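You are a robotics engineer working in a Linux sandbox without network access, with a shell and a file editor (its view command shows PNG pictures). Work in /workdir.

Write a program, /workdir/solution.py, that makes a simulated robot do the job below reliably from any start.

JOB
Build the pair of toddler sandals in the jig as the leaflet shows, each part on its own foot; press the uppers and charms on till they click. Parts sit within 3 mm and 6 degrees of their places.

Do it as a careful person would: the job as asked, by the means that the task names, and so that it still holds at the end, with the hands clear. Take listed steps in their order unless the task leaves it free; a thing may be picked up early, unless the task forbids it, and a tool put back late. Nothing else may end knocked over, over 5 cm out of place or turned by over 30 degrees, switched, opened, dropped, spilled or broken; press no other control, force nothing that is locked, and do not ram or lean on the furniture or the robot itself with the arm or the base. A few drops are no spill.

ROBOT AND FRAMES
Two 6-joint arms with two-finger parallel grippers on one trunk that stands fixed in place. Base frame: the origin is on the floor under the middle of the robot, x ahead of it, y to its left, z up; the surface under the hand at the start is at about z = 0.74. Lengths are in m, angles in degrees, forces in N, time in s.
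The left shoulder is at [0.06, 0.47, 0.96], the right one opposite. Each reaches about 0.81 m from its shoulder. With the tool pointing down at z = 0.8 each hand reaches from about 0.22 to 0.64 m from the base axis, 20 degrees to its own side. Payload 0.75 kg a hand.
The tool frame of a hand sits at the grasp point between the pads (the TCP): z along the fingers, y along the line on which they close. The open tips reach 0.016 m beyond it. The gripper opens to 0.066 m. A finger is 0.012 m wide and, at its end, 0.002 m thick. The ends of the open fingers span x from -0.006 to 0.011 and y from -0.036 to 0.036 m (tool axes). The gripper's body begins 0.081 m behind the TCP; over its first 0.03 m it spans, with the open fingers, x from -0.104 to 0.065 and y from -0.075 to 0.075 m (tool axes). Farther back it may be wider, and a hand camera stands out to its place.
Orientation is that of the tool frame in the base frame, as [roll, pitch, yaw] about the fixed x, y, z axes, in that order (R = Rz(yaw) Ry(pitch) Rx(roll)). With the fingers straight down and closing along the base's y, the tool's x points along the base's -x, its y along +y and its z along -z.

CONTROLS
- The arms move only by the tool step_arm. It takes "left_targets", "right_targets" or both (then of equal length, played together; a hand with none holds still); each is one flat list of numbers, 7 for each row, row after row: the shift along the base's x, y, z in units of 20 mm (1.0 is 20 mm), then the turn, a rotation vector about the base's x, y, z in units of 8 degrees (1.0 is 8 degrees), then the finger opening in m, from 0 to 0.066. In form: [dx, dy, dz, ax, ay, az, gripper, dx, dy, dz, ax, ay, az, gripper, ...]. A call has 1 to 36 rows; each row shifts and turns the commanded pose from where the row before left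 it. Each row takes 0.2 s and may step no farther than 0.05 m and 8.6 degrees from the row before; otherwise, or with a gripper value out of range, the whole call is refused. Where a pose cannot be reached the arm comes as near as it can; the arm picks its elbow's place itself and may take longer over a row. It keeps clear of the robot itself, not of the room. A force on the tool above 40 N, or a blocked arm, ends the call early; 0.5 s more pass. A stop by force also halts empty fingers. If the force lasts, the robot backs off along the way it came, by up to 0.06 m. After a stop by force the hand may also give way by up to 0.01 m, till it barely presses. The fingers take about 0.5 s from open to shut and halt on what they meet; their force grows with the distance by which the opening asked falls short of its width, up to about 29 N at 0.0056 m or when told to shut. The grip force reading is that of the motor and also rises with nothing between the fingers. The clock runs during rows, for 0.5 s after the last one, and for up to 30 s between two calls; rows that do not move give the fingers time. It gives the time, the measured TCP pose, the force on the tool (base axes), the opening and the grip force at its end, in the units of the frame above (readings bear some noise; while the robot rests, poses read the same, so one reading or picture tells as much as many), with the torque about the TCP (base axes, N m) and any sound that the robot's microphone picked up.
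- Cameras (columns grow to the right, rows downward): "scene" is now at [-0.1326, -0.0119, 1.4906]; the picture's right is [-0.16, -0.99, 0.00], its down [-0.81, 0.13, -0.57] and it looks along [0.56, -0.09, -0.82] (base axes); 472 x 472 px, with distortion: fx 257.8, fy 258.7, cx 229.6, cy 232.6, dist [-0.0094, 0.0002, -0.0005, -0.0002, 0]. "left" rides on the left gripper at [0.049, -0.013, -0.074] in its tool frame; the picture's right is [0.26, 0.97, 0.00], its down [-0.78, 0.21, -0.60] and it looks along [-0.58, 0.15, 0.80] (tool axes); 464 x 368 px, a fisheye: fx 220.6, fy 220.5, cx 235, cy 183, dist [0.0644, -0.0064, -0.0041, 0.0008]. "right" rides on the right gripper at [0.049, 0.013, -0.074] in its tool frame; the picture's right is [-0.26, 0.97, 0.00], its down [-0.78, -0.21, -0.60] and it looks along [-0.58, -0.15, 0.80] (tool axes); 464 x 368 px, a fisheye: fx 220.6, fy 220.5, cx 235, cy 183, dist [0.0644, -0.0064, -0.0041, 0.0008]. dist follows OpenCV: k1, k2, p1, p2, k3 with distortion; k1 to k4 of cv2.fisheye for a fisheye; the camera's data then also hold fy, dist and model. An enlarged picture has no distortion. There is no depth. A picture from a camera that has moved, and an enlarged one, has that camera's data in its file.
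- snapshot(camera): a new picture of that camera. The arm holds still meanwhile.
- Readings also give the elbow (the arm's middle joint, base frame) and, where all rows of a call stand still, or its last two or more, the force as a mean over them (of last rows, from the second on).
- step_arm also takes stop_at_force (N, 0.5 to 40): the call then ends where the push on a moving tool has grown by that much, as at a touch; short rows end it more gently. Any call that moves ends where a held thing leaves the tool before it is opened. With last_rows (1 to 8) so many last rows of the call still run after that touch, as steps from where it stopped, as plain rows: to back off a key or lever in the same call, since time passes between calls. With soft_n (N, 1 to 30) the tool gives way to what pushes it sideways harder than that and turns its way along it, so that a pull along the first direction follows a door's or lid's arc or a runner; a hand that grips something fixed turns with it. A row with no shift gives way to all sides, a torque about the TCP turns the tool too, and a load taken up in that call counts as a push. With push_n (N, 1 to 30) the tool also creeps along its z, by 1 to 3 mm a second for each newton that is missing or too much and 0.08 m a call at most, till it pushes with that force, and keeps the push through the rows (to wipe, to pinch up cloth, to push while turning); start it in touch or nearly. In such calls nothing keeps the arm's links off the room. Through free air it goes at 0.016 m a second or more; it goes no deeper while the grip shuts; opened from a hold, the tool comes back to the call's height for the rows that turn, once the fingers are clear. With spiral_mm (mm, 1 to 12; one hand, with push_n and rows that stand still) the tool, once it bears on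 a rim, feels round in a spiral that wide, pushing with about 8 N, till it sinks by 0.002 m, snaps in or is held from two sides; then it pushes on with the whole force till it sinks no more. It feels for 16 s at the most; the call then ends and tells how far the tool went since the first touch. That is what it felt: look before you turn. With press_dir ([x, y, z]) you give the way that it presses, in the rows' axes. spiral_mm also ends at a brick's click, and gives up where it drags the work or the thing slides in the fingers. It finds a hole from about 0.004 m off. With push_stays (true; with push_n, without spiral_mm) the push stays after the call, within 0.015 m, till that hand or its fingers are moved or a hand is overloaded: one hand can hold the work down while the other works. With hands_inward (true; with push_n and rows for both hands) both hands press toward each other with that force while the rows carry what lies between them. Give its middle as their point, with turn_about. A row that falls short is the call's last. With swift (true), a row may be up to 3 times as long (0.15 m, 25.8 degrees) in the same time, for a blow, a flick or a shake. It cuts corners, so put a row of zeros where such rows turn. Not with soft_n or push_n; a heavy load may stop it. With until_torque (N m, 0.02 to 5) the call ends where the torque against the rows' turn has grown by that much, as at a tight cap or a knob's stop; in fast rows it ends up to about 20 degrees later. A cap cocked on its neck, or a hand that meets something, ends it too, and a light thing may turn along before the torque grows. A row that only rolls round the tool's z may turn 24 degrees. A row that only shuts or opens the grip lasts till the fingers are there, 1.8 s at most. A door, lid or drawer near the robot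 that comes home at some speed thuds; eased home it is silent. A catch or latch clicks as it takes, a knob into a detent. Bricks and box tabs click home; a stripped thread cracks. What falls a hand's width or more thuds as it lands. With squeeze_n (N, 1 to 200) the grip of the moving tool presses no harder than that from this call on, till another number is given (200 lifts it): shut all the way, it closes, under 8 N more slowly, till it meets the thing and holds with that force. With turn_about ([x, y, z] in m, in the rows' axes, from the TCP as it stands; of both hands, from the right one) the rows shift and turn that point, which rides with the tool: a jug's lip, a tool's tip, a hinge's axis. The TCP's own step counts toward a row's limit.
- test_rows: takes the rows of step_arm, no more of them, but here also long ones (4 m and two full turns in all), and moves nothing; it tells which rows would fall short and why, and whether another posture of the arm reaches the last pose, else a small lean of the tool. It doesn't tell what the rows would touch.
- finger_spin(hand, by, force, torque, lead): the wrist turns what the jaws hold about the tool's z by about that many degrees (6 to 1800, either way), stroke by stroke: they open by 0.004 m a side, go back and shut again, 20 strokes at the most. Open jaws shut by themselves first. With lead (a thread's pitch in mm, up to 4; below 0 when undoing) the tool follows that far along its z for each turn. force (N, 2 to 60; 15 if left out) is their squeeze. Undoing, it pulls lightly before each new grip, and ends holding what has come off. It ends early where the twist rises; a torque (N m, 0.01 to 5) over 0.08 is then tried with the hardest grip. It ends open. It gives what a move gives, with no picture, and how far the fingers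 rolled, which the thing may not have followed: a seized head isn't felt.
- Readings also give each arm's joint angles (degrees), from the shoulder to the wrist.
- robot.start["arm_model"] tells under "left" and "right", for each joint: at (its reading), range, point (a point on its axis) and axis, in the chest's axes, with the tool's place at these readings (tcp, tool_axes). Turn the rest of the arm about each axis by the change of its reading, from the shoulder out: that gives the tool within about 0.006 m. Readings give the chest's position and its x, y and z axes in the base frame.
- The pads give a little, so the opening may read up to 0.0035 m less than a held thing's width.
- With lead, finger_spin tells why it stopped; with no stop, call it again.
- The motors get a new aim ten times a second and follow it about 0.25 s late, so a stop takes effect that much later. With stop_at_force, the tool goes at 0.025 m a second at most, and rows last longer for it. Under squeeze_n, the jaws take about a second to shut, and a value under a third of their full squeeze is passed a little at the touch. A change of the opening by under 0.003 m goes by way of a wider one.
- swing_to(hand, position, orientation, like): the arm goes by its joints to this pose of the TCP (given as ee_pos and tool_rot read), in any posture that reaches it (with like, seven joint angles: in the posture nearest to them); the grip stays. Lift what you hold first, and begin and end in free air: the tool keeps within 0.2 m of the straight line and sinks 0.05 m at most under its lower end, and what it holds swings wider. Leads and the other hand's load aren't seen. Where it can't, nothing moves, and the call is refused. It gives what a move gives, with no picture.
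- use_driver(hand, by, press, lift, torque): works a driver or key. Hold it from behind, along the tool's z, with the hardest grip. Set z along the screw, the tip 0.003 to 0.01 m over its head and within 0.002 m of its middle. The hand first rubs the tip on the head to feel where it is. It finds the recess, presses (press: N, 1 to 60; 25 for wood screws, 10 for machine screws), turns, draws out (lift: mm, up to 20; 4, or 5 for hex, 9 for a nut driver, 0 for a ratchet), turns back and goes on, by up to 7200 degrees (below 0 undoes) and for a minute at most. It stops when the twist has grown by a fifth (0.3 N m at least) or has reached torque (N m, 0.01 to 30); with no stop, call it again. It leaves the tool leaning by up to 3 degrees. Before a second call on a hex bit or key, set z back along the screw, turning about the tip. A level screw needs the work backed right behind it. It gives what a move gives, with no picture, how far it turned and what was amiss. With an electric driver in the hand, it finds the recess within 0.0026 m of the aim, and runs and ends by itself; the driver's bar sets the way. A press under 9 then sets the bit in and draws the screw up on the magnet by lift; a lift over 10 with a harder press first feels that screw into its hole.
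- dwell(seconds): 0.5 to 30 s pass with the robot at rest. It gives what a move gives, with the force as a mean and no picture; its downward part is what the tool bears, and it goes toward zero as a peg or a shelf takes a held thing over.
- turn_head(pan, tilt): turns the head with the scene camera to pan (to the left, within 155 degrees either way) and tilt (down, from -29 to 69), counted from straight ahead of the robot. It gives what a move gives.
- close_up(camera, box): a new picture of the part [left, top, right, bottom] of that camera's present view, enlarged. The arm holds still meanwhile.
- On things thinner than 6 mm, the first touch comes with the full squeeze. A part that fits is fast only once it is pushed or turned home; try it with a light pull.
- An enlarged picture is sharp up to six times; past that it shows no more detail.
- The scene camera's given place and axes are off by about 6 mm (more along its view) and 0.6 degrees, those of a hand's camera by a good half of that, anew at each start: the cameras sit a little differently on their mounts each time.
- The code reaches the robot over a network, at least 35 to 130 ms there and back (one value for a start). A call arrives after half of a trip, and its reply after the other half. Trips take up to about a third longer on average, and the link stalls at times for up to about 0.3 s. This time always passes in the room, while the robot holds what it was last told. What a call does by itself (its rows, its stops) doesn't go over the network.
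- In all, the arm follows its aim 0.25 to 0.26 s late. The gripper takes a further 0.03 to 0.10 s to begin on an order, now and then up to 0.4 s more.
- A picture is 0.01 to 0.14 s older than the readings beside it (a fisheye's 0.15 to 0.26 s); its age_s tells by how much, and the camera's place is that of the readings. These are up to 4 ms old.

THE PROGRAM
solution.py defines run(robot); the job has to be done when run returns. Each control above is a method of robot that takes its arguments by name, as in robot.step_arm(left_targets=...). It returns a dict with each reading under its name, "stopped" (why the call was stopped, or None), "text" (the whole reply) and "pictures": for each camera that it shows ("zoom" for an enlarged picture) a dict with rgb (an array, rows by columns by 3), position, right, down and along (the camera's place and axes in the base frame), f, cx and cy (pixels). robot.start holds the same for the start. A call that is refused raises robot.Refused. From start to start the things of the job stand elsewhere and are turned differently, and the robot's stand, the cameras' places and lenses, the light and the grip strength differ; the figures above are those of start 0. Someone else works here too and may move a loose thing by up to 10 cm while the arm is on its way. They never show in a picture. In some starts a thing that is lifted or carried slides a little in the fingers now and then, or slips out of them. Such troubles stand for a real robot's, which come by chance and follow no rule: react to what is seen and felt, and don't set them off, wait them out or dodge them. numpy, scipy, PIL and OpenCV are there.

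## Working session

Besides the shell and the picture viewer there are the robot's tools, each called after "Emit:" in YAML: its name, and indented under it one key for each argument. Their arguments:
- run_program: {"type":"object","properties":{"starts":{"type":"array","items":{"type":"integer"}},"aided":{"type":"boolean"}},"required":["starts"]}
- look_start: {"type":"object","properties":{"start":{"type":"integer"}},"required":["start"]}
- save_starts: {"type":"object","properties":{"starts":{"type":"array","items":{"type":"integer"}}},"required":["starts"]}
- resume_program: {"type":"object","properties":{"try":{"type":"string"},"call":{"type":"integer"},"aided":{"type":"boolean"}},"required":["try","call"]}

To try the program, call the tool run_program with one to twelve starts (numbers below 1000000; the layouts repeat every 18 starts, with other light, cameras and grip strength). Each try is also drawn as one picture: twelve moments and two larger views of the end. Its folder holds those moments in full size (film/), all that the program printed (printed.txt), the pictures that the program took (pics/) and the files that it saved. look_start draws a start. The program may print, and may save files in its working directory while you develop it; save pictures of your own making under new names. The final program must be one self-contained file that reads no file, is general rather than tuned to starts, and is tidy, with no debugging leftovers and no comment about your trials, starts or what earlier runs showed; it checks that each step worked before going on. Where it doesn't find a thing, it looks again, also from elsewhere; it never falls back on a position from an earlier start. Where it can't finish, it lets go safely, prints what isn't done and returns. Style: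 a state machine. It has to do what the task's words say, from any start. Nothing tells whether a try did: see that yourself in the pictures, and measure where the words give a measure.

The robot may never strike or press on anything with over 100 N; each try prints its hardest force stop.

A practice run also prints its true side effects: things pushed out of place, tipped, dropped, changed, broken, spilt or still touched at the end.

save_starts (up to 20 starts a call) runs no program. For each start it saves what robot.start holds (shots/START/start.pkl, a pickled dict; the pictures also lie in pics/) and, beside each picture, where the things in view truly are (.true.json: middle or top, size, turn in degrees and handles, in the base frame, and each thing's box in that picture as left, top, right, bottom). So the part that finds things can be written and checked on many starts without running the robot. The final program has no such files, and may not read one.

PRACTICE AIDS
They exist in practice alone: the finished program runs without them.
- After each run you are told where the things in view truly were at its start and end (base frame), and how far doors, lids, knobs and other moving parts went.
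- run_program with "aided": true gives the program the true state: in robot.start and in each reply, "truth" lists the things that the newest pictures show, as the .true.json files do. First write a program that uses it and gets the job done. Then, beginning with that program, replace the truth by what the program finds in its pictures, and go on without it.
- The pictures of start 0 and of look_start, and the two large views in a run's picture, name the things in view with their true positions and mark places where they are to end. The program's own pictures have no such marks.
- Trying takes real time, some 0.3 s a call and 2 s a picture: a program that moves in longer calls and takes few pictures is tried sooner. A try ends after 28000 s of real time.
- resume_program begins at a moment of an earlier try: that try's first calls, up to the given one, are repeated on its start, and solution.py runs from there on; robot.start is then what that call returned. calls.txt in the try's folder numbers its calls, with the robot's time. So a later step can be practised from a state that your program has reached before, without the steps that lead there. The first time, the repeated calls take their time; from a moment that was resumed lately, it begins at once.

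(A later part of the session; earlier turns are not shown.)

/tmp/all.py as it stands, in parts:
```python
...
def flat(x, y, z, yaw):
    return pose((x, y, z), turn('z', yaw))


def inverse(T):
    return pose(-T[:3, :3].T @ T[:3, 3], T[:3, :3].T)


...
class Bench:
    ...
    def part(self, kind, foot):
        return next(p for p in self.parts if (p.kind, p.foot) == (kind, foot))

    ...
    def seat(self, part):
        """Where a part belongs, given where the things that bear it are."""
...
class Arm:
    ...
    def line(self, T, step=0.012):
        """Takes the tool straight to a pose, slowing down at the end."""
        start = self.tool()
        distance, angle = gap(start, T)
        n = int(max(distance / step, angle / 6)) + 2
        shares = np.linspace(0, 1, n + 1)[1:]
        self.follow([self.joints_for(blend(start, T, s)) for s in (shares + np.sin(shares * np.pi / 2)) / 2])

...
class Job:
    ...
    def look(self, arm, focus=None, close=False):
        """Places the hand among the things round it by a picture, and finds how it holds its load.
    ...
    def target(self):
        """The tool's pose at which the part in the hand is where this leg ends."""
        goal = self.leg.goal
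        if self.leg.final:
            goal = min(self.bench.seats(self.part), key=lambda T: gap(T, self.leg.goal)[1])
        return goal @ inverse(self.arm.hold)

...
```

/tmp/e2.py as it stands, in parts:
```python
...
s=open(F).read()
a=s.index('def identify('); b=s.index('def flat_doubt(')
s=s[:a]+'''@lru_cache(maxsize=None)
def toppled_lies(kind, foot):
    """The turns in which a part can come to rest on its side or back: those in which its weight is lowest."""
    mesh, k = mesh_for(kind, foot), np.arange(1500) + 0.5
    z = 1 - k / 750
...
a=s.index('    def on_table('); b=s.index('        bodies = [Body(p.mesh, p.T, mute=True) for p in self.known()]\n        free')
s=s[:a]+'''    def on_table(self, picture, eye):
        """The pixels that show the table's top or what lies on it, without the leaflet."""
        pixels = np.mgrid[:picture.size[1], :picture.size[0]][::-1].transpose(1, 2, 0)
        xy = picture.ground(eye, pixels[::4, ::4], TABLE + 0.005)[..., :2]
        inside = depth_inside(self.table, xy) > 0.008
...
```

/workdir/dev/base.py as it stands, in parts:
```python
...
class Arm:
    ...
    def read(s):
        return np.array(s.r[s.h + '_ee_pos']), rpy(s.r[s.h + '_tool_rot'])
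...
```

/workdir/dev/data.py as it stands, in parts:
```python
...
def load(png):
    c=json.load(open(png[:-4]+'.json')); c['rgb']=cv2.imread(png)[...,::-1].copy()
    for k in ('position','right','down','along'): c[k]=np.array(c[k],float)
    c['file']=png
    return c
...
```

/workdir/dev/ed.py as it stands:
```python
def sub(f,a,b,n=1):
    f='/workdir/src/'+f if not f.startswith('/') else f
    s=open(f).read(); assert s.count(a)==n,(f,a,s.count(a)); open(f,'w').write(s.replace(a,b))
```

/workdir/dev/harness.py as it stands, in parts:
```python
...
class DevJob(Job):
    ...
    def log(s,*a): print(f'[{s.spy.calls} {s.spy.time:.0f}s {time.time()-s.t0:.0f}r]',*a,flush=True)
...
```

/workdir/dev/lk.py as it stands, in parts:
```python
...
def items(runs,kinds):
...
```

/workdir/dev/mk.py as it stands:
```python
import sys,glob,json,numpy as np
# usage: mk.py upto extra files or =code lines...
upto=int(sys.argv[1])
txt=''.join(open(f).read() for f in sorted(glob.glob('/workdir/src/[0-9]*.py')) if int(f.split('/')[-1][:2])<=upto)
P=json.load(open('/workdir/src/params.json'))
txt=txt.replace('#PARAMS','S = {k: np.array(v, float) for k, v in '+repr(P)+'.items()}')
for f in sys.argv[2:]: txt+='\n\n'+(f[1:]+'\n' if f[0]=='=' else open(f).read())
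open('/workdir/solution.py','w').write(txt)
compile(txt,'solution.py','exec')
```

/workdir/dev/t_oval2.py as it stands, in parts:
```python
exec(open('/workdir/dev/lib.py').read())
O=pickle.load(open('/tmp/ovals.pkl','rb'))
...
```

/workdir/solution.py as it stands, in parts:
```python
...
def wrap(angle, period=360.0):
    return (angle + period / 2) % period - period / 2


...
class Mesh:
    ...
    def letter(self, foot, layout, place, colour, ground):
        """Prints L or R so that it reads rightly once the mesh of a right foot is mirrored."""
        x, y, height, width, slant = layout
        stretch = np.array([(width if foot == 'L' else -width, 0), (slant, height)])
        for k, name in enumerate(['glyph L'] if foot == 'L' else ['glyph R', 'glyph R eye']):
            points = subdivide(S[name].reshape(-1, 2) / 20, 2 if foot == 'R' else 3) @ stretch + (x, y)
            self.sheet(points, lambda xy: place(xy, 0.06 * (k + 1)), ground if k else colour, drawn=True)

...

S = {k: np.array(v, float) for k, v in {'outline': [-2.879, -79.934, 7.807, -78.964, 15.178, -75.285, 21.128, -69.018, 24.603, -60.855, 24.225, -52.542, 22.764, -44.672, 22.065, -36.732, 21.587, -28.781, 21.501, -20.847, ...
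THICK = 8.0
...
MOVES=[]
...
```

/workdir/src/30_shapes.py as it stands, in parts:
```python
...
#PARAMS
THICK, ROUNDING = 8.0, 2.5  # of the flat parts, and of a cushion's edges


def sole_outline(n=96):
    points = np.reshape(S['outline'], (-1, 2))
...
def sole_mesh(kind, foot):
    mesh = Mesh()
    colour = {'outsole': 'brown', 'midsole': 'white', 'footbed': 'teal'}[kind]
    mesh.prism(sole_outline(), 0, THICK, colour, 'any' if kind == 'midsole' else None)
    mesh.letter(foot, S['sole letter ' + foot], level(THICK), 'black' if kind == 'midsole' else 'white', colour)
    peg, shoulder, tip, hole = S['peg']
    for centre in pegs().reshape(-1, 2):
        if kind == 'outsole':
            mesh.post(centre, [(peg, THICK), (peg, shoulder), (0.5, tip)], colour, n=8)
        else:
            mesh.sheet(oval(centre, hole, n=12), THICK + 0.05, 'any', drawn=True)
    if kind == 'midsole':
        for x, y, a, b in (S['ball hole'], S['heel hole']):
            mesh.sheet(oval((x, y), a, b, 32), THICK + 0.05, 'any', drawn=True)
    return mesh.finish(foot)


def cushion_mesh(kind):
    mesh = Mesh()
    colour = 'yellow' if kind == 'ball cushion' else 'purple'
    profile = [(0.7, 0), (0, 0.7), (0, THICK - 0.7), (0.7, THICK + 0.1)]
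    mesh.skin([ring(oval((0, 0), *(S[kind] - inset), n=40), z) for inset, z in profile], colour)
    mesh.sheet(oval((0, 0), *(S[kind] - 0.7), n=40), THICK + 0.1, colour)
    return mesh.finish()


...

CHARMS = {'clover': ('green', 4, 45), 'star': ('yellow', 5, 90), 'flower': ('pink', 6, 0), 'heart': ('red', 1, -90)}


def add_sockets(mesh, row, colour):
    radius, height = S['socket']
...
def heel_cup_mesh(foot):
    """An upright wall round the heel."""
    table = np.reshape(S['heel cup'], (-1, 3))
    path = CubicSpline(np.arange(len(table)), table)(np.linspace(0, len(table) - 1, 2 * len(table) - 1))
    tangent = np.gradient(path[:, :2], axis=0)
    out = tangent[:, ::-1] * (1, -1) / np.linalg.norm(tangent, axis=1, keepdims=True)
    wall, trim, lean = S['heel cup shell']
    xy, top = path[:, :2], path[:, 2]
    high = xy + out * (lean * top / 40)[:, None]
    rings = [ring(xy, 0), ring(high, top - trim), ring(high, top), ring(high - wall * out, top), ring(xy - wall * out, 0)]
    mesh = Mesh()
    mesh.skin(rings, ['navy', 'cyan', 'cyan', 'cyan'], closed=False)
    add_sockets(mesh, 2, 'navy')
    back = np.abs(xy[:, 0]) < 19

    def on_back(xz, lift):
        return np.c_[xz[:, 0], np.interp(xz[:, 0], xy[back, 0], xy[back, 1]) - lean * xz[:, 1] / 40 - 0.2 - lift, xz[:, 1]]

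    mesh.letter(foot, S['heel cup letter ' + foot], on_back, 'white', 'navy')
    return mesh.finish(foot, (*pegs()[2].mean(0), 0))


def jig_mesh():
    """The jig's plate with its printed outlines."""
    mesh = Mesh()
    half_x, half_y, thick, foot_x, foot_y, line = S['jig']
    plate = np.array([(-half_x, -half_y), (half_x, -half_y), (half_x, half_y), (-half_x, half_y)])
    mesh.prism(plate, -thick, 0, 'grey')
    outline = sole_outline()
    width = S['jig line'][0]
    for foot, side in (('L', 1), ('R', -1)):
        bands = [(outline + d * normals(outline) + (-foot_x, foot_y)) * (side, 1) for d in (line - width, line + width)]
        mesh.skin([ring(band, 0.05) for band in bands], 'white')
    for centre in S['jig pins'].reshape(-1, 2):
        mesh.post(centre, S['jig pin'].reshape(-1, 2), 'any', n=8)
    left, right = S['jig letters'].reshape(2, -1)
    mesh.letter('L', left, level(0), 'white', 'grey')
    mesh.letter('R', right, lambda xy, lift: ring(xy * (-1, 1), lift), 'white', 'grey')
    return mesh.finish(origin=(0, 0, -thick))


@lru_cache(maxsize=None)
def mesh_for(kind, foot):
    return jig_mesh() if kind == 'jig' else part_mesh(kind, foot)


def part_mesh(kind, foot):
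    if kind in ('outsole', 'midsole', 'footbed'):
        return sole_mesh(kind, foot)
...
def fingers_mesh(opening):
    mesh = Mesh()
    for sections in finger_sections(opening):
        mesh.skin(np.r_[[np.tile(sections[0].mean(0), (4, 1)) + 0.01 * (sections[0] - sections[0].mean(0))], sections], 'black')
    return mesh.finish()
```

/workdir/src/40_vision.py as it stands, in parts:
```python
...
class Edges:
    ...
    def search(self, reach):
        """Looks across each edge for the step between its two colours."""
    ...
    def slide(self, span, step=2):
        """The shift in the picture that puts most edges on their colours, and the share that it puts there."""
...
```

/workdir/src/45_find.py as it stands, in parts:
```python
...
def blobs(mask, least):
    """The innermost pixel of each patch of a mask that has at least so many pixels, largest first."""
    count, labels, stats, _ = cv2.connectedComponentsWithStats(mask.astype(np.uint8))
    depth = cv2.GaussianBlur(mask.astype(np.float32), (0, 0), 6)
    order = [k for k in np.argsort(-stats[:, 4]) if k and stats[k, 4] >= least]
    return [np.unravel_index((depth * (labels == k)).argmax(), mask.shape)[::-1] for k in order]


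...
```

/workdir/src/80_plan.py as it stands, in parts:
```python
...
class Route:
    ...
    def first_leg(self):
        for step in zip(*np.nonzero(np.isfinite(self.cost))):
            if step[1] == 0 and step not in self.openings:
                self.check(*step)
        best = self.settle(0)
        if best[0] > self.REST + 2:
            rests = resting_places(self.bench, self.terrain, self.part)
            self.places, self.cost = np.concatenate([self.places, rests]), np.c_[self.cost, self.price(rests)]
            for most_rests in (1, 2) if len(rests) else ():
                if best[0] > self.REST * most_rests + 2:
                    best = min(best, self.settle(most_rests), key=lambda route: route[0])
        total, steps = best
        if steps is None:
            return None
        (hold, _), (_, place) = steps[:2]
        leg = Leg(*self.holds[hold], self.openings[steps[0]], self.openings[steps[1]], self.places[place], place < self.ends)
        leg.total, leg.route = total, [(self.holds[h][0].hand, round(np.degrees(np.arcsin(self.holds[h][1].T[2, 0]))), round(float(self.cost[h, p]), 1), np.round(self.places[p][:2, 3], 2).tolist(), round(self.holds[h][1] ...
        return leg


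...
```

```bash
cd /workdir; cat src/40_vision.py src/50_kinematics.py
```

```text
# ---------------------------------------------------------------- pictures and colours

WOOD = np.array([200.0, 165.0, 112.0])
# hue and its tolerance, then the ranges of saturation and of brightness, in a picture balanced on the table's wood
LOOKS = np.array([
    (0, 999, -1, 2, -1, 9),              # any
    (0, 999, -1, 2, -1, 0.24),           # black
    (0, 999, -1, 0.4, 0.1, 0.55),        # grey
    (0, 999, -1, 0.27, 0.5, 9),          # white
    (28, 8, 0.6, 2, 0.1, 0.78),          # brown
    (181, 14, 0.35, 2, 0.12, 9),         # teal
    (192, 14, 0.35, 2, 0.12, 9),         # cyan
    (232, 20, 0.35, 2, 0.08, 9),         # navy
    (19, 9, 0.55, 2, 0.25, 9),           # orange
    (50, 9, 0.45, 2, 0.15, 9),           # yellow
    (274, 20, 0.22, 2, 0.08, 9),         # purple
    (340, 20, 0.17, 0.68, 0.15, 9),      # pink
    (125, 35, 0.22, 2, 0.1, 9),          # green
    (358, 11, 0.5, 2, 0.12, 9),          # red
    (36, 9, 0.27, 0.6, 0.35, 9),         # wood
], np.float32)


def likeness(hsv, colour):
    """How well pixels match a colour, from 0 to 1. The colour may be an array that fits the pixels' shape."""
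    hue, tolerance, s_low, s_high, v_low, v_high = np.moveaxis(LOOKS[colour], -1, 0)
    h, s, v = hsv[..., 0], hsv[..., 1], hsv[..., 2]
    return (np.clip(0.5 + (tolerance - np.abs(wrap(h - hue))) / (0.7 * np.minimum(tolerance, 20)), 0, 1)
            * np.clip(0.5 + np.minimum(s - s_low, s_high - s) / 0.12, 0, 1)
            * np.clip(0.5 + np.minimum(v - v_low, v_high - v) / 0.1, 0, 1))


def wood_gain(rgb):
    """Gains that give the table's wood its standard colour, or None where too little wood is in view."""
    pixels = rgb[::3, ::3].reshape(-1, 1, 3).astype(np.float32)
    h, s, v = cv2.cvtColor(pixels, cv2.COLOR_RGB2HSV)[:, 0].T
    woody = (h > 12) & (h < 62) & (s > 0.2) & (s < 0.66) & (v > 60)
    if woody.mean() < 0.06:
        return None
    return WOOD / np.median(pixels[woody & (v >= np.median(v[woody])), 0], axis=0)


class Picture:
    """One picture; `mount` is the camera's pose in the frame that carries it."""

    def __init__(self, data, gain=None):
        self.raw = data['rgb']
        self.size = np.array(self.raw.shape[1::-1])
        self.focal = np.array([data['f'], data.get('fy', data['f'])], float)
        self.centre = np.array([data['cx'], data['cy']], float)
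        self.dist = data.get('dist')
        self.fisheye = data.get('model') == 'fisheye'
        axes = np.array([data['right'], data['down'], data['along']], float).T
        self.stated = pose(data['position'], Rotation.from_matrix(axes).as_matrix())
        self.mount = self.stated
        self.gain = wood_gain(self.raw) if gain is None else gain
        if self.gain is None:
            self.gain = np.ones(3)
        self.rgb = (self.raw * (self.gain / 255)).astype(np.float32)
        self._maps = {}

    def colour_map(self, colour):
        if colour not in self._maps:
            self._maps[colour] = likeness(cv2.cvtColor(self.rgb, cv2.COLOR_RGB2HSV), colour)
        return self._maps[colour]

    def ground(self, eye, pixels, height):
        """Where the rays of some pixels meet a level plane."""
        camera = eye @ self.mount
        rays = self.rays(np.asarray(pixels, float)) @ camera[:3, :3].T
        return camera[:3, 3] + rays * (height - camera[2, 3]) / np.minimum(rays[..., 2:], -1e-3)

    def where(self, eye, points):
        return self.project(apply(inverse(eye @ self.mount), np.asarray(points, float)))

    def sharpness(self, eye, point):
        """Pixels to the metre at a point."""
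        return self.focal[0] / np.linalg.norm((eye @ self.mount)[:3, 3] - point)

    def colour_maps(self, colours, pad):
        return np.array([np.pad(cv2.GaussianBlur(self.colour_map(c), (0, 0), 1.0), pad) for c in colours])

    def _bent(self, angle):
        """Distance from the picture's centre, in focal lengths, of a ray at this angle to the axis."""
        if self.fisheye:
            return angle * np.polyval([*self.dist[::-1], 1], angle ** 2)
        r = np.tan(np.minimum(angle, 1.4))
        return r if self.dist is None else r * np.polyval([self.dist[1], self.dist[0], 1], np.minimum(r, 2) ** 2)

    def project(self, points):
        """Pixels of points given in the camera's axes."""
        r = np.maximum(np.hypot(points[..., 0], points[..., 1]), 1e-12)
        scale = self._bent(np.minimum(np.arctan2(r, points[..., 2]), 1.5)) / r
        return self.centre + self.focal * points[..., :2] * scale[..., None]

    def rays(self, pixels):
        xy = (pixels - self.centre) / self.focal
        r = np.maximum(np.hypot(xy[..., 0], xy[..., 1]), 1e-12)
        table = np.linspace(0, 1.4, 2000)
        angle = np.interp(r, self._bent(table), table)
        return np.concatenate([xy * (np.sin(angle) / r)[..., None], np.cos(angle)[..., None]], -1)

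    def shows(self, pixels, margin=3):
        inside = ((pixels > margin) & (pixels < self.size - 1 - margin)).all(-1)
        return inside & (np.linalg.norm(pixels - self.centre, axis=-1) < 1.12 * self.focal[0]) if self.fisheye else inside

    def sample(self, pixels):
        pixels = pixels.astype(np.float32)
        return cv2.remap(self.rgb, pixels[..., 0], pixels[..., 1], cv2.INTER_LINEAR, borderMode=cv2.BORDER_REPLICATE)


# ---------------------------------------------------------------- fitting meshes to pictures

class Body:
    """A mesh at a pose, in the room or (carried) in the frame that carries the camera.

    `doubt` tells how far a fit may move it; None holds it fixed. A mute body only hides others."""

    def __init__(self, mesh, T, doubt=None, carried=False, mute=False):
        self.mesh, self.T, self.prior, self.doubt, self.carried, self.mute = mesh, T, T, doubt, carried, mute
        self.seen, self.support, self.askew = 0, 0.0, False

    def middle(self):
        return apply(self.T, self.mesh.middle)

    def in_camera(self, picture, eye):
        return inverse(picture.mount) @ (self.T if self.carried else inverse(eye) @ self.T)


def cast(rays, bodies, poses):
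    """Distance, colour and body index of the first thing that each ray meets."""
    depth = np.full(len(rays), np.inf)
    colour, owner = np.zeros(len(rays), int), np.full(len(rays), -1)
    for k, (body, T) in enumerate(zip(bodies, poses)):
        mesh = body.mesh
        middle = apply(T, mesh.middle)
        near = np.flatnonzero(middle @ middle - (rays @ middle) ** 2 < mesh.radius ** 2)
        if not len(near):
            continue
        a, b, c = apply(T, mesh.vertices)[mesh.faces].transpose(1, 0, 2)
        sides = np.array([np.cross(a, b), np.cross(b, c), np.cross(c, a)])
        volume = np.einsum('ij,ij->i', sides[0], c)
        sides = (sides * np.sign(volume)[:, None]).transpose(0, 2, 1).astype(np.float32)
        for chunk in np.array_split(near, 1 + len(near) * len(volume) // 400000):
            d = rays[chunk].astype(np.float32)
            u, v, w = d @ sides[0], d @ sides[1], d @ sides[2]
            i, j = np.nonzero(np.minimum(np.minimum(u, v), w) > 0)
            t = np.abs(volume[j]) / (u[i, j] + v[i, j] + w[i, j])
            order = np.argsort(-t)
            i, j, t = chunk[i[order]], j[order], t[order]
            nearer = t < depth[i]
            depth[i[nearer]], colour[i[nearer]], owner[i[nearer]] = t[nearer], mesh.colours[j[nearer]], k
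    return depth, colour, owner


class Edges:
    """Points on the bodies' visible colour edges in one picture."""

    def __init__(self, picture, eye, bodies, spacing=4.0):
        poses = [body.in_camera(picture, eye) for body in bodies]
        found = [self._candidates(picture, k, body.mesh, T, spacing)
                 for k, (body, T) in enumerate(zip(bodies, poses)) if not body.mute]
        owner, ends, share, local, point, pixel, normal = (np.concatenate(column) for column in zip(*found))
        rays = picture.rays(np.concatenate([pixel + k * normal for k in (0, -0.3, 0.3, -2, 2)]))
        depth, colour, hit = (a.reshape(5, -1) for a in cast(rays, bodies, poses))
        keep = (depth[0] > np.linalg.norm(point, axis=1) - 0.4 * MM) & (colour[1] != colour[2])
        keep &= ~np.array([body.mute for body in bodies] + [False])[hit[1:3]].any(0)
        colour[1:3] *= colour[1:3] == colour[3:]  # the colour of a thin band is blurred away
        keep &= ((hit[1:3] == owner) & (colour[1:3] > 0)).any(0)
        rank = np.where((hit == owner) & (colour > 0), LOOKS[colour, 4], -9)
        swap = rank[2] > rank[1]
        self.picture, self.owner, self.local = picture, owner[keep], local[keep]
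        self.ends, self.share = ends[keep], share[keep]
        self.normal = np.where(swap[:, None], -normal, normal)[keep]
        self.inside, self.outside = np.where(swap, colour[2], colour[1])[keep], np.where(swap, colour[1], colour[2])[keep]
        # glare, blur and errors in size swell each colour of a body by a common amount
        patches, self.patch = np.unique(self.owner * len(COLOURS) + self.inside, return_inverse=True)
        self.swell = np.zeros(len(patches))
        self.per_mm = picture.focal[0] * MM / np.linalg.norm(point[keep], axis=1)
        self.swell_firmness = 1 / (0.4 ** 2 + (0.15 * np.bincount(self.patch, self.per_mm) / np.bincount(self.patch)) ** 2)

    @staticmethod
    def _candidates(picture, k, mesh, T, spacing):
        v = apply(T, mesh.vertices)
        a, b, c, d = mesh.edges.T
        plane = np.cross(v[a], v[b])
        drawn = (c < 0) | (np.einsum('ij,ij->i', plane, v[c]) * np.einsum('ij,ij->i', plane, v[d]) > 0)
        ends = mesh.edges[drawn & (v[a, 2] > 0.005) & (v[b, 2] > 0.005), :2]
        length = np.linalg.norm(picture.project(v[ends[:, 0]]) - picture.project(v[ends[:, 1]]), axis=1)
        run = np.r_[0, np.cumsum(np.minimum(length, 600))]
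        at = np.arange(spacing / 2, run[-1], spacing)
        which = np.searchsorted(run, at) - 1
        ends, share = ends[which], ((at - run[which]) / np.diff(run)[which])[:, None]
        local = mesh.vertices[ends[:, 0]] * (1 - share) + mesh.vertices[ends[:, 1]] * share
        point = apply(T, local)
        pixel = picture.project(point)
        along = picture.project(point + 0.01 * (v[ends[:, 1]] - v[ends[:, 0]])) - pixel
        normal = along[:, ::-1] * (1, -1) / np.maximum(np.linalg.norm(along, axis=1, keepdims=True), 1e-12)
        keep = picture.shows(pixel)
        return [column[keep] for column in (np.full(len(at), k), ends, share, local, point, pixel, normal)]

    def locate(self, eye, bodies):
        self.poses = np.array([body.in_camera(self.picture, eye) for body in bodies])[self.owner]
        self.point = np.einsum('nij,nj->ni', self.poses[:, :3, :3], self.local) + self.poses[:, :3, 3]
        self.pixel = self.picture.project(self.point)

    def search(self, reach):
        """Looks across each edge for the step between its two colours."""
        gap = 4
        offsets = np.arange(-reach - gap / 2, reach + gap / 2 + 0.1, 0.5)
        line = self.pixel[:, None] + offsets[:, None] * self.normal[:, None]
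        side = (self.normal[:, ::-1] * (1, -1))[:, None]
        rgb = sum(self.picture.sample(line + k * side) for k in (-0.8, 0, 0.8)) / 3
        hsv = cv2.cvtColor(rgb, cv2.COLOR_RGB2HSV)
        slope = np.linalg.norm(rgb[:, 2:] - rgb[:, :-2], axis=2)
        before, here, after = (slope[:, gap - 1 + k:len(offsets) - gap - 1 + k] for k in (-1, 0, 1))
        inner, outer = likeness(hsv, self.inside[:, None]), likeness(hsv, self.outside[:, None])
        n = here.shape[1]
        inner_here = np.maximum(inner[:, :n], inner[:, 2:n + 2])
        inner_there = np.minimum(inner[:, -n:], inner[:, -n - 2:-2])
        outer_there = np.maximum(outer[:, -n:], outer[:, -n - 2:-2])
        match = inner_here * (1 - 0.85 * inner_there) * (0.4 + 0.6 * outer_there)
        strength = np.minimum(here / 0.05, 1) * match * (here >= before) * (here > after)
        offsets = offsets[gap:-gap]
        best = (strength * np.sqrt(here) * np.exp(-(offsets / reach) ** 2)).argmax(1)
        before, here, after, self.weight = (a[np.arange(len(best)), best] for a in (before, here, after, strength))
        fine = 0.25 * (after - before) / np.maximum(2 * here - before - after, 1e-9)
        self.found = self.pixel + (offsets[best] + np.clip(fine, -0.25, 0.25))[:, None] * self.normal

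    def slide(self, span, step=2):
        """The shift in the picture that puts most edges on their colours, and the share that it puts there."""
        pad = span + 8
        maps = self.picture.colour_maps(np.unique(self.inside), pad)
        layer = np.searchsorted(np.unique(self.inside), self.inside)[:, None]
        shifts = np.mgrid[-span:span + 1:step, -span:span + 1:step].reshape(2, -1).T
        score = 0
        for sign in (1, -1):
            x, y = np.round(self.pixel - sign * 2.5 * self.normal + pad).astype(int).T
            score = score + sign * maps[layer, y[:, None] + shifts[:, 1], x[:, None] + shifts[:, 0]].mean(0)
        best = (score * (1 - 0.15 * (shifts ** 2).sum(1) / max(span, 1) ** 2)).argmax()
        return shifts[best], score[best]

    def misses(self):
        return np.einsum('ij,ij->i', self.found - self.pixel, self.normal)

    def in_place(self):
        return (self.weight > 0.15) & (np.abs(self.misses() - self.swell[self.patch]) < np.maximum(1.2, 0.3 * self.per_mm))

    def slopes(self):
        """Change of each edge's position in the picture with the point's place in the camera's axes."""
        moved = self.picture.project(self.point[:, None] + 1e-5 * np.eye(3))
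        return np.einsum('nkj,nj->nk', moved - self.pixel[:, None], self.normal) / 1e-5


def fit(pictures, eye, doubt, bodies, reaches=(10, 6, 4, 2.5), spacing=4.0):
    """Moves the camera's carrier (`eye`) and the bodies till their edges lie on those in the pictures.

    Returns the eye's pose and its covariance. Each body is told how many edge points it has in view
    (`seen`) and which share of them was found in place (`support`)."""
    prior = eye
    variances = [np.eye(6) * 1e-14 if d is None else np.diag(d ** 2) if d.ndim == 1 else d
                 for d in [doubt] + [b.doubt for b in bodies]]
    doubts = np.sqrt(np.concatenate([np.diag(v) for v in variances]))
    firmness = block_diag(*[np.linalg.inv(v) for v in variances])
    in_room = np.array([not body.carried for body in bodies])
    for reach in reaches:
        sets = [Edges(picture, eye, bodies, spacing) for picture in pictures]
        sets = [edges for edges in sets if len(edges.owner)]
        for edges in sets:
            edges.locate(eye, bodies)
            edges.search(reach)
        for scale in (reach / 2, reach / 4, reach / 6):
            offset = np.concatenate([untwist(inverse(prior) @ eye)] + [untwist(inverse(b.prior) @ b.T) for b in bodies])
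            normal, pull = firmness.copy(), -firmness @ offset
            for edges in sets:
                miss, slope = edges.misses(), edges.slopes()
                rows = np.zeros((len(miss), len(bodies) + 1, 6))
                g = slope @ edges.picture.mount[:3, :3].T
                rows[:, 0] = -np.c_[g, np.cross(apply(edges.picture.mount, edges.point), g)] * in_room[edges.owner, None]
                g = np.einsum('ni,nij->nj', slope, edges.poses[:, :3, :3])
                rows[np.arange(len(miss)), edges.owner + 1] = np.c_[g, np.cross(edges.local, g)]
                rows = rows.reshape(len(miss), -1)
                patches = np.eye(len(edges.swell))[edges.patch]
                for _ in range(2):
                    weight = edges.weight / (1 + ((miss - edges.swell[edges.patch]) / scale) ** 2) / max(1.0, scale) ** 2
                    total = weight @ patches + edges.swell_firmness
                    edges.swell = (weight * miss) @ patches / total
                shared = patches.T @ (rows * weight[:, None])
                normal += rows.T @ (rows * weight[:, None]) - shared.T @ (shared / total[:, None])
                pull += rows.T @ (miss * weight) - shared.T @ edges.swell
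            covariance = np.linalg.inv(normal * np.outer(doubts, doubts)) * np.outer(doubts, doubts)
            steps = (covariance @ pull).reshape(-1, 6)
            eye = eye @ twist(steps[0])
            for body, step in zip(bodies, steps[1:]):
                body.T = body.T @ twist(step)
            for edges in sets:
                edges.locate(eye, bodies)
    for k, body in enumerate(bodies):
        good = [edges.in_place()[edges.owner == k] for edges in sets]
        good = np.concatenate(good + [np.zeros(0, bool)])
        body.seen, body.support = len(good), good.mean() if len(good) else 0.0
    return eye, covariance[:6, :6]


def aim(picture, eye, bodies, span):
    """Turns the eye so that the bodies in the room fall roughly where the picture shows them."""
    edges = Edges(picture, eye, bodies, spacing=6.0)
    if len(edges.owner) < 8:
        return eye
    edges.locate(eye, bodies)
    shift, _ = edges.slide(span)
    middle = np.median(edges.pixel, axis=0)
    was, now = picture.rays(np.array([middle, middle + shift]))
    return eye @ picture.mount @ twist(np.r_[0, 0, 0, np.cross(now, was)]) @ inverse(picture.mount)


# ---------------------------------------------------------------- kinematics
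# Joint angles are in degrees: waist, shoulder, elbow, forearm roll, wrist pitch, wrist roll.

SIDES = {'left': 1, 'right': -1}
UPPER_ARM, FOREARM, HAND, CRANK = 0.30594, 0.300, 0.1998, 11.31
SHOULDER = np.array([0.06, 0.47, 0.96])


def tool_at(side, q):
    waist = turn('z', -side * q[0])
    forearm = waist @ turn('y', q[1] + q[2])
    R = forearm @ turn('z', -side * q[3]) @ turn('y', q[4]) @ turn('z', -side * q[5])
    upper_arm = waist @ turn('y', q[1] + CRANK)
    return pose(SHOULDER * (1, side, 1) + UPPER_ARM * upper_arm[:, 2] + FOREARM * forearm[:, 2] + HAND * R[:, 2], R)


def joints_at(side, T):
    """Joint angles for one tool pose or an array of them; not a number where a pose is out of reach."""
    R = T[..., :3, :3]
    x, y, z = np.moveaxis(T[..., :3, 3] - HAND * R[..., 2] - SHOULDER * (1, side, 1), -1, 0)
    cosine = (x * x + y * y + z * z - UPPER_ARM ** 2 - FOREARM ** 2) / (2 * UPPER_ARM * FOREARM)
    bend = np.arccos(np.where(np.abs(cosine) <= 1, cosine, np.nan))
    waist = np.arctan2(y, x)
    lean = np.arctan2(np.hypot(x, y), z) - np.arctan2(FOREARM * np.sin(bend), UPPER_ARM + FOREARM * np.cos(bend))
    cw, sw, cp, sp = (f(a)[..., None] for a in (waist, lean + bend) for f in (np.cos, np.sin))
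    ahead, across = cw * R[..., 0, :] + sw * R[..., 1, :], cw * R[..., 1, :] - sw * R[..., 0, :]
    under, along = cp * ahead - sp * R[..., 2, :], sp * ahead + cp * R[..., 2, :]
    q = [-side * waist, lean, bend, -side * np.arctan2(across[..., 2], under[..., 2]),
         np.arccos(np.clip(along[..., 2], -1, 1)), -side * np.arctan2(along[..., 1], -along[..., 0])]
    return np.degrees(np.stack(q, -1)) + (0, -CRANK, CRANK, 0, 0, 0)


def levers(q):
    """The pull of gravity on each joint, about 1 at its greatest."""
    s1, s2, s3, s4 = np.sin(np.radians([q[1] + CRANK, q[1] + q[2], q[3], q[4]]))
    c2, c3, c4 = np.cos(np.radians([q[1] + q[2], q[3], q[4]]))
    elbow = 0.88 * s2 + 0.12 * (s2 * c4 + c2 * s4 * c3)
    return np.array([0, 0.62 * s1 + 0.38 * elbow, elbow, -s2 * s4 * s3, s2 * c4 * c3 + c2 * s4, 0])


def jacobian(side, q):
    """Shift (m) and turn (rad) of the tool, in the base's axes, for a degree of each joint."""
    T = tool_at(side, q)
    columns = []
    for step in np.eye(6) * 0.01:
        moved = tool_at(side, q + step)
        columns.append(np.r_[moved[:3, 3] - T[:3, 3], untwist(moved @ inverse(T))[3:]] / 0.01)
    return np.array(columns).T
```

```bash
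cd /workdir; python3 - <<'E'
exec(open('dev/ed.py').read())
sub('40_vision.py','''        self.seen, self.support, self.askew = 0, 0.0, False
''','''        self.support, self.askew = 0.0, False
        self.seen = 0  #LOG
''')
sub('40_vision.py','''        body.seen, body.support = len(good), good.mean() if len(good) else 0.0
''','''        body.support = good.mean() if len(good) else 0.0
        body.seen = len(good)  #LOG
''')
sub('40_vision.py','''    Returns the eye's pose and its covariance. Each body is told how many edge points it has in view
    (`seen`) and which share of them was found in place (`support`)."""''','''    Gives the eye's pose and its covariance. Each body is told which share of its edges was found in place (`support`)."""''')
sub('40_vision.py','''        owner, ends, share, local, point, pixel, normal = (''','''        owner, local, point, pixel, normal = (''')
sub('40_vision.py','''        self.ends, self.share = ends[keep], share[keep]
''','')
sub('40_vision.py','''(np.full(len(at), k), ends, share, local, point, pixel, normal)]''','''(np.full(len(at), k), local, point, pixel, normal)]''')
sub('40_vision.py','''        """The shift in the picture that puts most edges on their colours, and the share that it puts there."""''','''        """The shift in the picture that puts most edges on their colours."""''')
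sub('40_vision.py','''        return shifts[best], score[best]''','''        return shifts[best]''')
sub('40_vision.py','''    shift, _ = edges.slide(span)''','''    shift = edges.slide(span)''')
sub('40_vision.py','''        gap = 4
        offsets = np.arange(-reach - gap / 2, reach + gap / 2 + 0.1, 0.5)''','''        pad = 4
        offsets = np.arange(-reach - pad / 2, reach + pad / 2 + 0.1, 0.5)''')
sub('40_vision.py','''slope[:, gap - 1 + k:len(offsets) - gap - 1 + k]''','''slope[:, pad - 1 + k:len(offsets) - pad - 1 + k]''')
sub('40_vision.py','''offsets[gap:-gap]''','''offsets[pad:-pad]''')
sub('30_shapes.py','  #DISC','')
sub('30_shapes.py','  #STUD','')
sub('30_shapes.py','''@lru_cache(maxsize=None)
def mesh_for(kind, foot):
    return jig_mesh() if kind == 'jig' else part_mesh(kind, foot)


def part_mesh(kind, foot):
    if kind in ('outsole', 'midsole', 'footbed'):''','''@lru_cache(maxsize=None)
def mesh_for(kind, foot):
    if kind == 'jig':
        return jig_mesh()
    if kind in ('outsole', 'midsole', 'footbed'):''')
sub('30_shapes.py','''

CHARMS = {'clover': ('green', 4, 45), 'star': ('yellow', 5, 90), 'flower': ('pink', 6, 0), 'heart': ('red', 1, -90)}
''','')
sub('30_shapes.py','''THICK, ROUNDING = 8.0, 2.5  # of the flat parts, and of a cushion's edges
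''','''THICK, ROUNDING = 8.0, 2.5  # of the flat parts, and of a cushion's edges
# each charm's colour, its number of lobes and the direction of the first one
CHARMS = {'clover': ('green', 4, 45), 'star': ('yellow', 5, 90), 'flower': ('pink', 6, 0), 'heart': ('red', 1, -90)}
''')
E
grep -n "part_mesh" -r src dev/*.py | head
cat > dev/tidy.py <<'E'
# builds the final program: no harness, no log lines
import glob,json,re,sys,textwrap,ast,collections
txt=''.join(open(f).read() for f in sorted(glob.glob('/workdir/src/[0-9]*.py')))
P=json.load(open('/workdir/src/params.json'))
GROUPS=[("points (x, y) round a sole, and its pegs: their places; radius, shoulder's and tip's height, hole's radius",['outline','pegs','peg']),
("the midsole's holes (middle and half axes) and the cushions (half axes)",['ball hole','heel hole','ball cushion','heel cushion']),
("the charms: radii; of the heart, two scales and a shift",['star','flower','clover','heart']),
("an upper's sockets (radius, height) and stud (radii of its disc and of itself, shoulder's and tip's height)",['socket','stud']),
("arched uppers: sections (y, left, right, height); squareness, wall and trims; the place of the stud's foot",['toe cap','toe cap shell','toe cap stud','strap','strap shell','strap stud']),
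("the heel cup: points (x, y, height) along its wall; the wall's thickness, trim and lean",['heel cup','heel cup shell']),
("the jig: half sizes, thickness, the left foot's place and its line; pins and their profile (radius, height)",['jig','jig line','jig pins','jig pin']),
("printed letters (x, y, height, width, slant) and their outlines",['jig letters','sole letter L','sole letter R','toe cap letters L','toe cap letters R','strap letters L','strap letters R','heel cup letter L','heel cup letter R','glyph L','glyph R','glyph R eye']),
("sections of a shut finger in the tool's axes (z, back, front, inside, outside)",['finger'])]
assert sorted(k for _,g in GROUPS for k in g)==sorted(P),set(P)^{k for _,g in GROUPS for k in g}
L=['S = {name: np.array(values, float) for name, values in {']
for c,g in GROUPS:
    L.append('    # '+c)
    for k in g:
        body=', '.join(f'{round(v,3):g}' for v in P[k])
        L+=textwrap.wrap(f'[{body}],',128,initial_indent=f"    '{k}': ",subsequent_indent=' '*8)
L.append('}.items()}')
txt=txt.replace('#PARAMS','\n'.join(L))
txt=''.join(l for l in txt.splitlines(True) if not l.rstrip().endswith('#LOG'))
HEAD='''"""Builds a pair of toddler sandals in their jig.

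The scene camera finds the jig and the parts by fitting their shapes to its pictures. A state machine (Job) then takes
the leaflet's steps in order: it plans a grasp, guides the hand by the hand's own camera, lays the part in or presses it
on till it clicks, and looks at the result before it goes on.
"""
'''
txt=HEAD+txt
assert not re.search(r'#LOG|self\.log|MOVES|#[A-Z]{3}|\.seen\b',txt),re.findall(r'.*(?:#LOG|self\.log|MOVES|#[A-Z]{3}|\.seen\b).*',txt)
tree=ast.parse(txt)
used=collections.Counter(); defined=set()
for n in ast.walk(tree):
    if isinstance(n,(ast.FunctionDef,ast.ClassDef)): defined.add(n.name)
    elif isinstance(n,ast.Name): (used.update([n.id]) if isinstance(n.ctx,ast.Load) else defined.add(n.id))
    elif isinstance(n,ast.Attribute): (used.update([n.attr]) if isinstance(n.ctx,ast.Load) else defined.add(n.attr))
    elif isinstance(n,ast.alias): defined.add((n.asname or n.name).split('.')[0])
print('unused',sorted(d for d in defined if not used[d]))
for f in ast.walk(tree):
    if isinstance(f,ast.FunctionDef):
        st={n.id for n in ast.walk(f) if isinstance(n,ast.Name) and isinstance(n.ctx,ast.Store)}|{a.arg for a in f.args.args}
        ld={n.id for n in ast.walk(f) if isinstance(n,ast.Name) and isinstance(n.ctx,ast.Load)}
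        if st-ld-{'_','self'}: print('unused local',f.name,st-ld-{'_','self'})
print('lines',txt.count('\n'),'longest',max(map(len,txt.split('\n'))),'over 130:',sum(len(l)>130 for l in txt.split('\n')),'prints',txt.count('print('))
open(sys.argv[1] if len(sys.argv)>1 else '/workdir/solution.py','w').write(txt)
E
python3 dev/tidy.py /tmp/tidy.py; sed -n 1,30p /tmp/tidy.py; sed -n 222,300p /tmp/tidy.py
```

```text
dev/lib.py:41:def build(kind,foot): return jig_mesh() if kind=='jig' else fingers_mesh(foot) if kind=='fingers' else part_mesh(kind,foot)
unused ['_', 'count']
unused local jig_mesh {'foot'}
unused local blobs {'count'}
unused local search {'pixels'}
unused local first_leg {'total'}
lines 2471 longest 153 over 130: 18 prints 2
"""Builds a pair of toddler sandals in their jig.

The scene camera finds the jig and the parts by fitting their shapes to its pictures. A state machine (Job) then takes
the leaflet's steps in order: it plans a grasp, guides the hand by the hand's own camera, lays the part in or presses it
on till it clicks, and looks at the result before it goes on.
"""
import re
import time
from functools import lru_cache
from itertools import product

import cv2
import numpy as np
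from scipy.interpolate import CubicSpline, PchipInterpolator
from scipy.linalg import block_diag
from scipy.ndimage import gaussian_filter1d
from scipy.optimize import linear_sum_assignment
from scipy.spatial import Delaunay
from scipy.spatial.transform import Rotation

# ---------------------------------------------------------------- poses

MM = 0.001
UP = np.array([0.0, 0.0, 1.0])


def turn(axis, degrees):
    """Rotation matrix about the x, y or z axis."""
    c, s = np.cos(np.radians(degrees)), np.sin(np.radians(degrees))
    i, j = {'x': (1, 2), 'y': (2, 0), 'z': (0, 1)}[axis]
    # points (x, y) round a sole, and its pegs: their places; radius, shoulder's and tip's height, hole's radius
    'outline': [-2.879, -79.934, 7.807, -78.964, 15.178, -75.285, 21.128, -69.018, 24.603, -60.855, 24.225, -52.542, 22.764,
        -44.672, 22.065, -36.732, 21.587, -28.781, 21.501, -20.847, 21.85, -13.139, 23.583, -5.484, 26.002, 2.019, 28.571,
        9.639, 30.721, 17.57, 31.461, 25.795, 31.391, 33.886, 31.257, 41.81, 30.969, 49.821, 30.709, 57.933, 29.021, 66.141,
        24.846, 73.37, 18.036, 77.99, 10.18, 79.669, 2.177, 79.638, -5.495, 78.232, -12.707, 75.105, -18.994, 70.617, -23.942,
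        64.933, -27.217, 58.14, -28.707, 50.55, -29.596, 42.673, -30.72, 34.801, -31.205, 26.94, -31.086, 19.058, -30.418,
        11.117, -29.366, 3.255, -28.261, -4.644, -27.168, -12.587, -26.51, -20.628, -25.946, -28.646, -25.501, -36.668, -25.072,
        -44.673, -24.817, -52.657, -24.217, -60.417, -21.584, -67.785, -16.377, -73.875, -11.764, -76.901],
    'pegs': [-23.457, 46.651, 25.143, 46.766, -24.031, 5.759, 21.644, 5.761, -19.095, -50.136, 18.182, -50.381],
    'peg': [2.222, 28.048, 30.818, 2.628],
    # the midsole's holes (middle and half axes) and the cushions (half axes)
    'ball hole': [0.048, 28.743, 14.555, 15.567],
    'heel hole': [0.14, -52.123, 11.591, 13.58],
    'ball cushion': [13.7, 14.7],
    'heel cushion': [10.8, 12.8],
    # the charms: radii; of the heart, two scales and a shift
    'star': [11.32, 10.966, 10.062, 8.806, 7.556, 6.568, 6.207],
    'flower': [11, 10.895, 10.587, 10.098, 9.46, 8.717, 7.92],
    'clover': [10.99, 10.893, 10.65, 10.242, 9.628, 8.827, 7.117],
    'heart': [0.655, 0.65, 0],
    # an upper's sockets (radius, height) and stud (radii of its disc and of itself, shoulder's and tip's height)
    'socket': [5.376, 8.303],
    'stud': [7.5, 2, 3.5, 5],
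    # arched uppers: sections (y, left, right, height); squareness, wall and trims; the place of the stud's foot
    'toe cap': [38.493, -30.586, 30.967, 28.498, 50.024, -28.952, 30.379, 28.17, 60.357, -26.655, 29.834, 25.72, 68.638,
        -19.931, 27.033, 21.161, 74.603, -13.339, 22.867, 13.649, 79.725, 0.51, 11.119, 1.207],
    'toe cap shell': [2.88, 2.71, 1.292, 0.49],
    'toe cap stud': [0.8, 50.75, 30],
    'strap': [-7.809, -27.665, 22.856, 39.913, 7.602, -29.599, 27.453, 38.665, 18.948, -30.897, 30.785, 36.742],
    'strap shell': [2.909, 2.337, 1.366, 1.426],
    'strap stud': [0, 5.76, 40],
    # the heel cup: points (x, y, height) along its wall; the wall's thickness, trim and lean
    'heel cup': [-27.184, -40.923, 26.212, -26.058, -44.939, 28.837, -26.007, -52.986, 32.89, -25.349, -61.181, 36.602, -22.372,
        -68.839, 38.194, -16.688, -74.953, 39.456, -9.218, -79.193, 40.393, -0.799, -80.146, 40.623, 7.588, -78.947, 40.346,
        14.819, -74.822, 39.642, 20.399, -68.586, 38.27, 23.501, -60.673, 36.619, 23.15, -52.646, 32.921, 21.522, -44.821,
        29.002, 20.202, -34.932, 22.566, 20.554, -28.286, 16.814],
    'heel cup shell': [3.034, 1.059, -2.184],
    # the jig: half sizes, thickness, the left foot's place and its line; pins and their profile (radius, height)
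    'jig': [109.798, 109.496, 9.782, 56.506, 5.205, 0.379],
    'jig line': [0.815],
    'jig pins': [-44.1, 88.7, -91.1, 49.2, -20.7, 49.2, -86.9, -34.8, -29.1, -34.8, -50.9, -78.8, 56.5, 88.7, 20.7, 49.2, 91.1,
        49.2, 29.1, -34.8, 86.9, -34.8, 61.5, -78.8],
    'jig pin': [3.5, 0, 3.5, 5, 1.2, 9],
    # printed letters (x, y, height, width, slant) and their outlines
    'jig letters': [-28.262, -93.785, 23.992, 24.925, -0.177, -29.516, -93.992, 24.173, 24.32, -0.131],
    'sole letter L': [-1.399, -21.736, 18.059, 18.764, -0.123],
    'sole letter R': [-2.49, -21.971, 17.198, 17.625, 0.007],
    'toe cap letters L': [-16.069, 50.823, 12.349, 9.925, 0.98, 17.967, 50.958, 12.352, 10.07, 0.426],
    'toe cap letters R': [-16.607, 50.781, 10.697, 8.486, 0.926, 17.644, 50.693, 10.643, 8.329, -0.011],
    'strap letters L': [-17.521, 5.604, 12.356, 9.122, -0.802, 15.957, 5.603, 12.351, 11.346, 2.521],
    'strap letters R': [-17.727, 5.48, 10.873, 8.091, -0.157, 15.302, 5.651, 10.624, 9.231, 1.42],
    'heel cup letter L': [-2.871, 19.133, 19.633, 17.587, 0.079],
    'heel cup letter R': [-1.773, 18.802, 17.56, 20.32, 0.116],
    'glyph L': [-7.289, -10.16, 7.187, -10.175, 7.178, -6.668, -3.169, -6.639, -3.005, 10.037, -7.147, 10.016],
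    'glyph R': [-9.259, -10.038, -4.875, -10.02, -4.94, -2.414, -0.236, -2.496, 4.363, -10.063, 9.253, -10.029, 3.906, -1.719,
        6.88, 0.151, 8.128, 3.986, 7.021, 7.62, 4.412, 9.535, 0.814, 10.068, -9.292, 10.029],
    'glyph R eye': [-4.959, 0.922, 0.609, 0.97, 2.937, 1.633, 3.832, 3.806, 2.992, 5.956, 0.392, 6.624, -4.966, 6.671],
    # sections of a shut finger in the tool's axes (z, back, front, inside, outside)
    'finger': [16.516, -1.875, 7.832, -0.004, 2.166, -22.446, -16.341, 15.438, 4.078, 19.705, -36.338, -21.478, 18.319, 5.515,
        25.053, -41.444, -23.346, 23.207, 6.034, 25.375, -45.703, -24.885, 26.517, 6.479, 25.836, -50.321, -26.697, 26.894,
        6.984, 26.31, -54.283, -26.414, 25.095, 7.404, 26.753, -57.017, -24.014, 22.183, 7.97, 27.057, -58.503, -19.394, 18.408,
        7.85, 26.938, -80.4, -19.279, 18.523, 7.85, 26.938],
}.items()}
THICK, ROUNDING = 8.0, 2.5  # of the flat parts, and of a cushion's edges
# each charm's colour, its number of lobes and the direction of the first one
CHARMS = {'clover': ('green', 4, 45), 'star': ('yellow', 5, 90), 'flower': ('pink', 6, 0), 'heart': ('red', 1, -90)}


def sole_outline(n=96):
    points = np.reshape(S['outline'], (-1, 2))
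    spline = CubicSpline(np.arange(len(points) + 1), np.r_[points, points[:1]], bc_type='periodic')
    return spline(np.linspace(0, len(points), n, endpoint=False))


def pegs():
    return np.reshape(S['pegs'], (3, 2, 2))


def level(z):
```

```bash
cd /workdir; python3 - <<'E'
exec(open('dev/ed.py').read())
sub('30_shapes.py',"    for foot, side in (('L', 1), ('R', -1)):\n        bands","    for side in (1, -1):\n        bands")
sub('45_find.py',"    count, labels, stats, _ = cv2","    _, labels, stats, _ = cv2")
sub('80_plan.py',"""        total, steps = best
        if steps is None:""","""        steps = best[1]
        if steps is None:""")
sub('80_plan.py',"leg.total, leg.route = total, [","leg.total, leg.route = best[0], [")
sub('/workdir/dev/lib.py',"jig_mesh() if kind=='jig' else fingers_mesh(foot) if kind=='fingers' else part_mesh(kind,foot)","fingers_mesh(foot) if kind=='fingers' else mesh_for.__wrapped__(kind,foot)")
E
cat > dev/sab1.py <<'E'
_square=DevJob.square
def _sq(s):
    a={('heel cushion','R'):12,('ball cushion','L'):-15}.get((s.part.kind,s.part.foot))
    if a is None or s.part.faults: return _square(s)
    s.look(s.arm); T=s.target(); seat=T@s.arm.hold
    s.arm.line(seat@flat(0,0,0,a)@inverse(s.arm.hold),step=0.004); s.log('SABOTAGE turn',a)
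    return s.release
DevJob.square=_sq
E
python3 dev/tidy.py /tmp/tidy.py; python3 dev/mk.py 99 dev/harness.py dev/sab1.py "=LIMIT=3000"
```

```text
unused ['_']
unused local search {'pixels'}
lines 2471 longest 153 over 130: 18 prints 2
```

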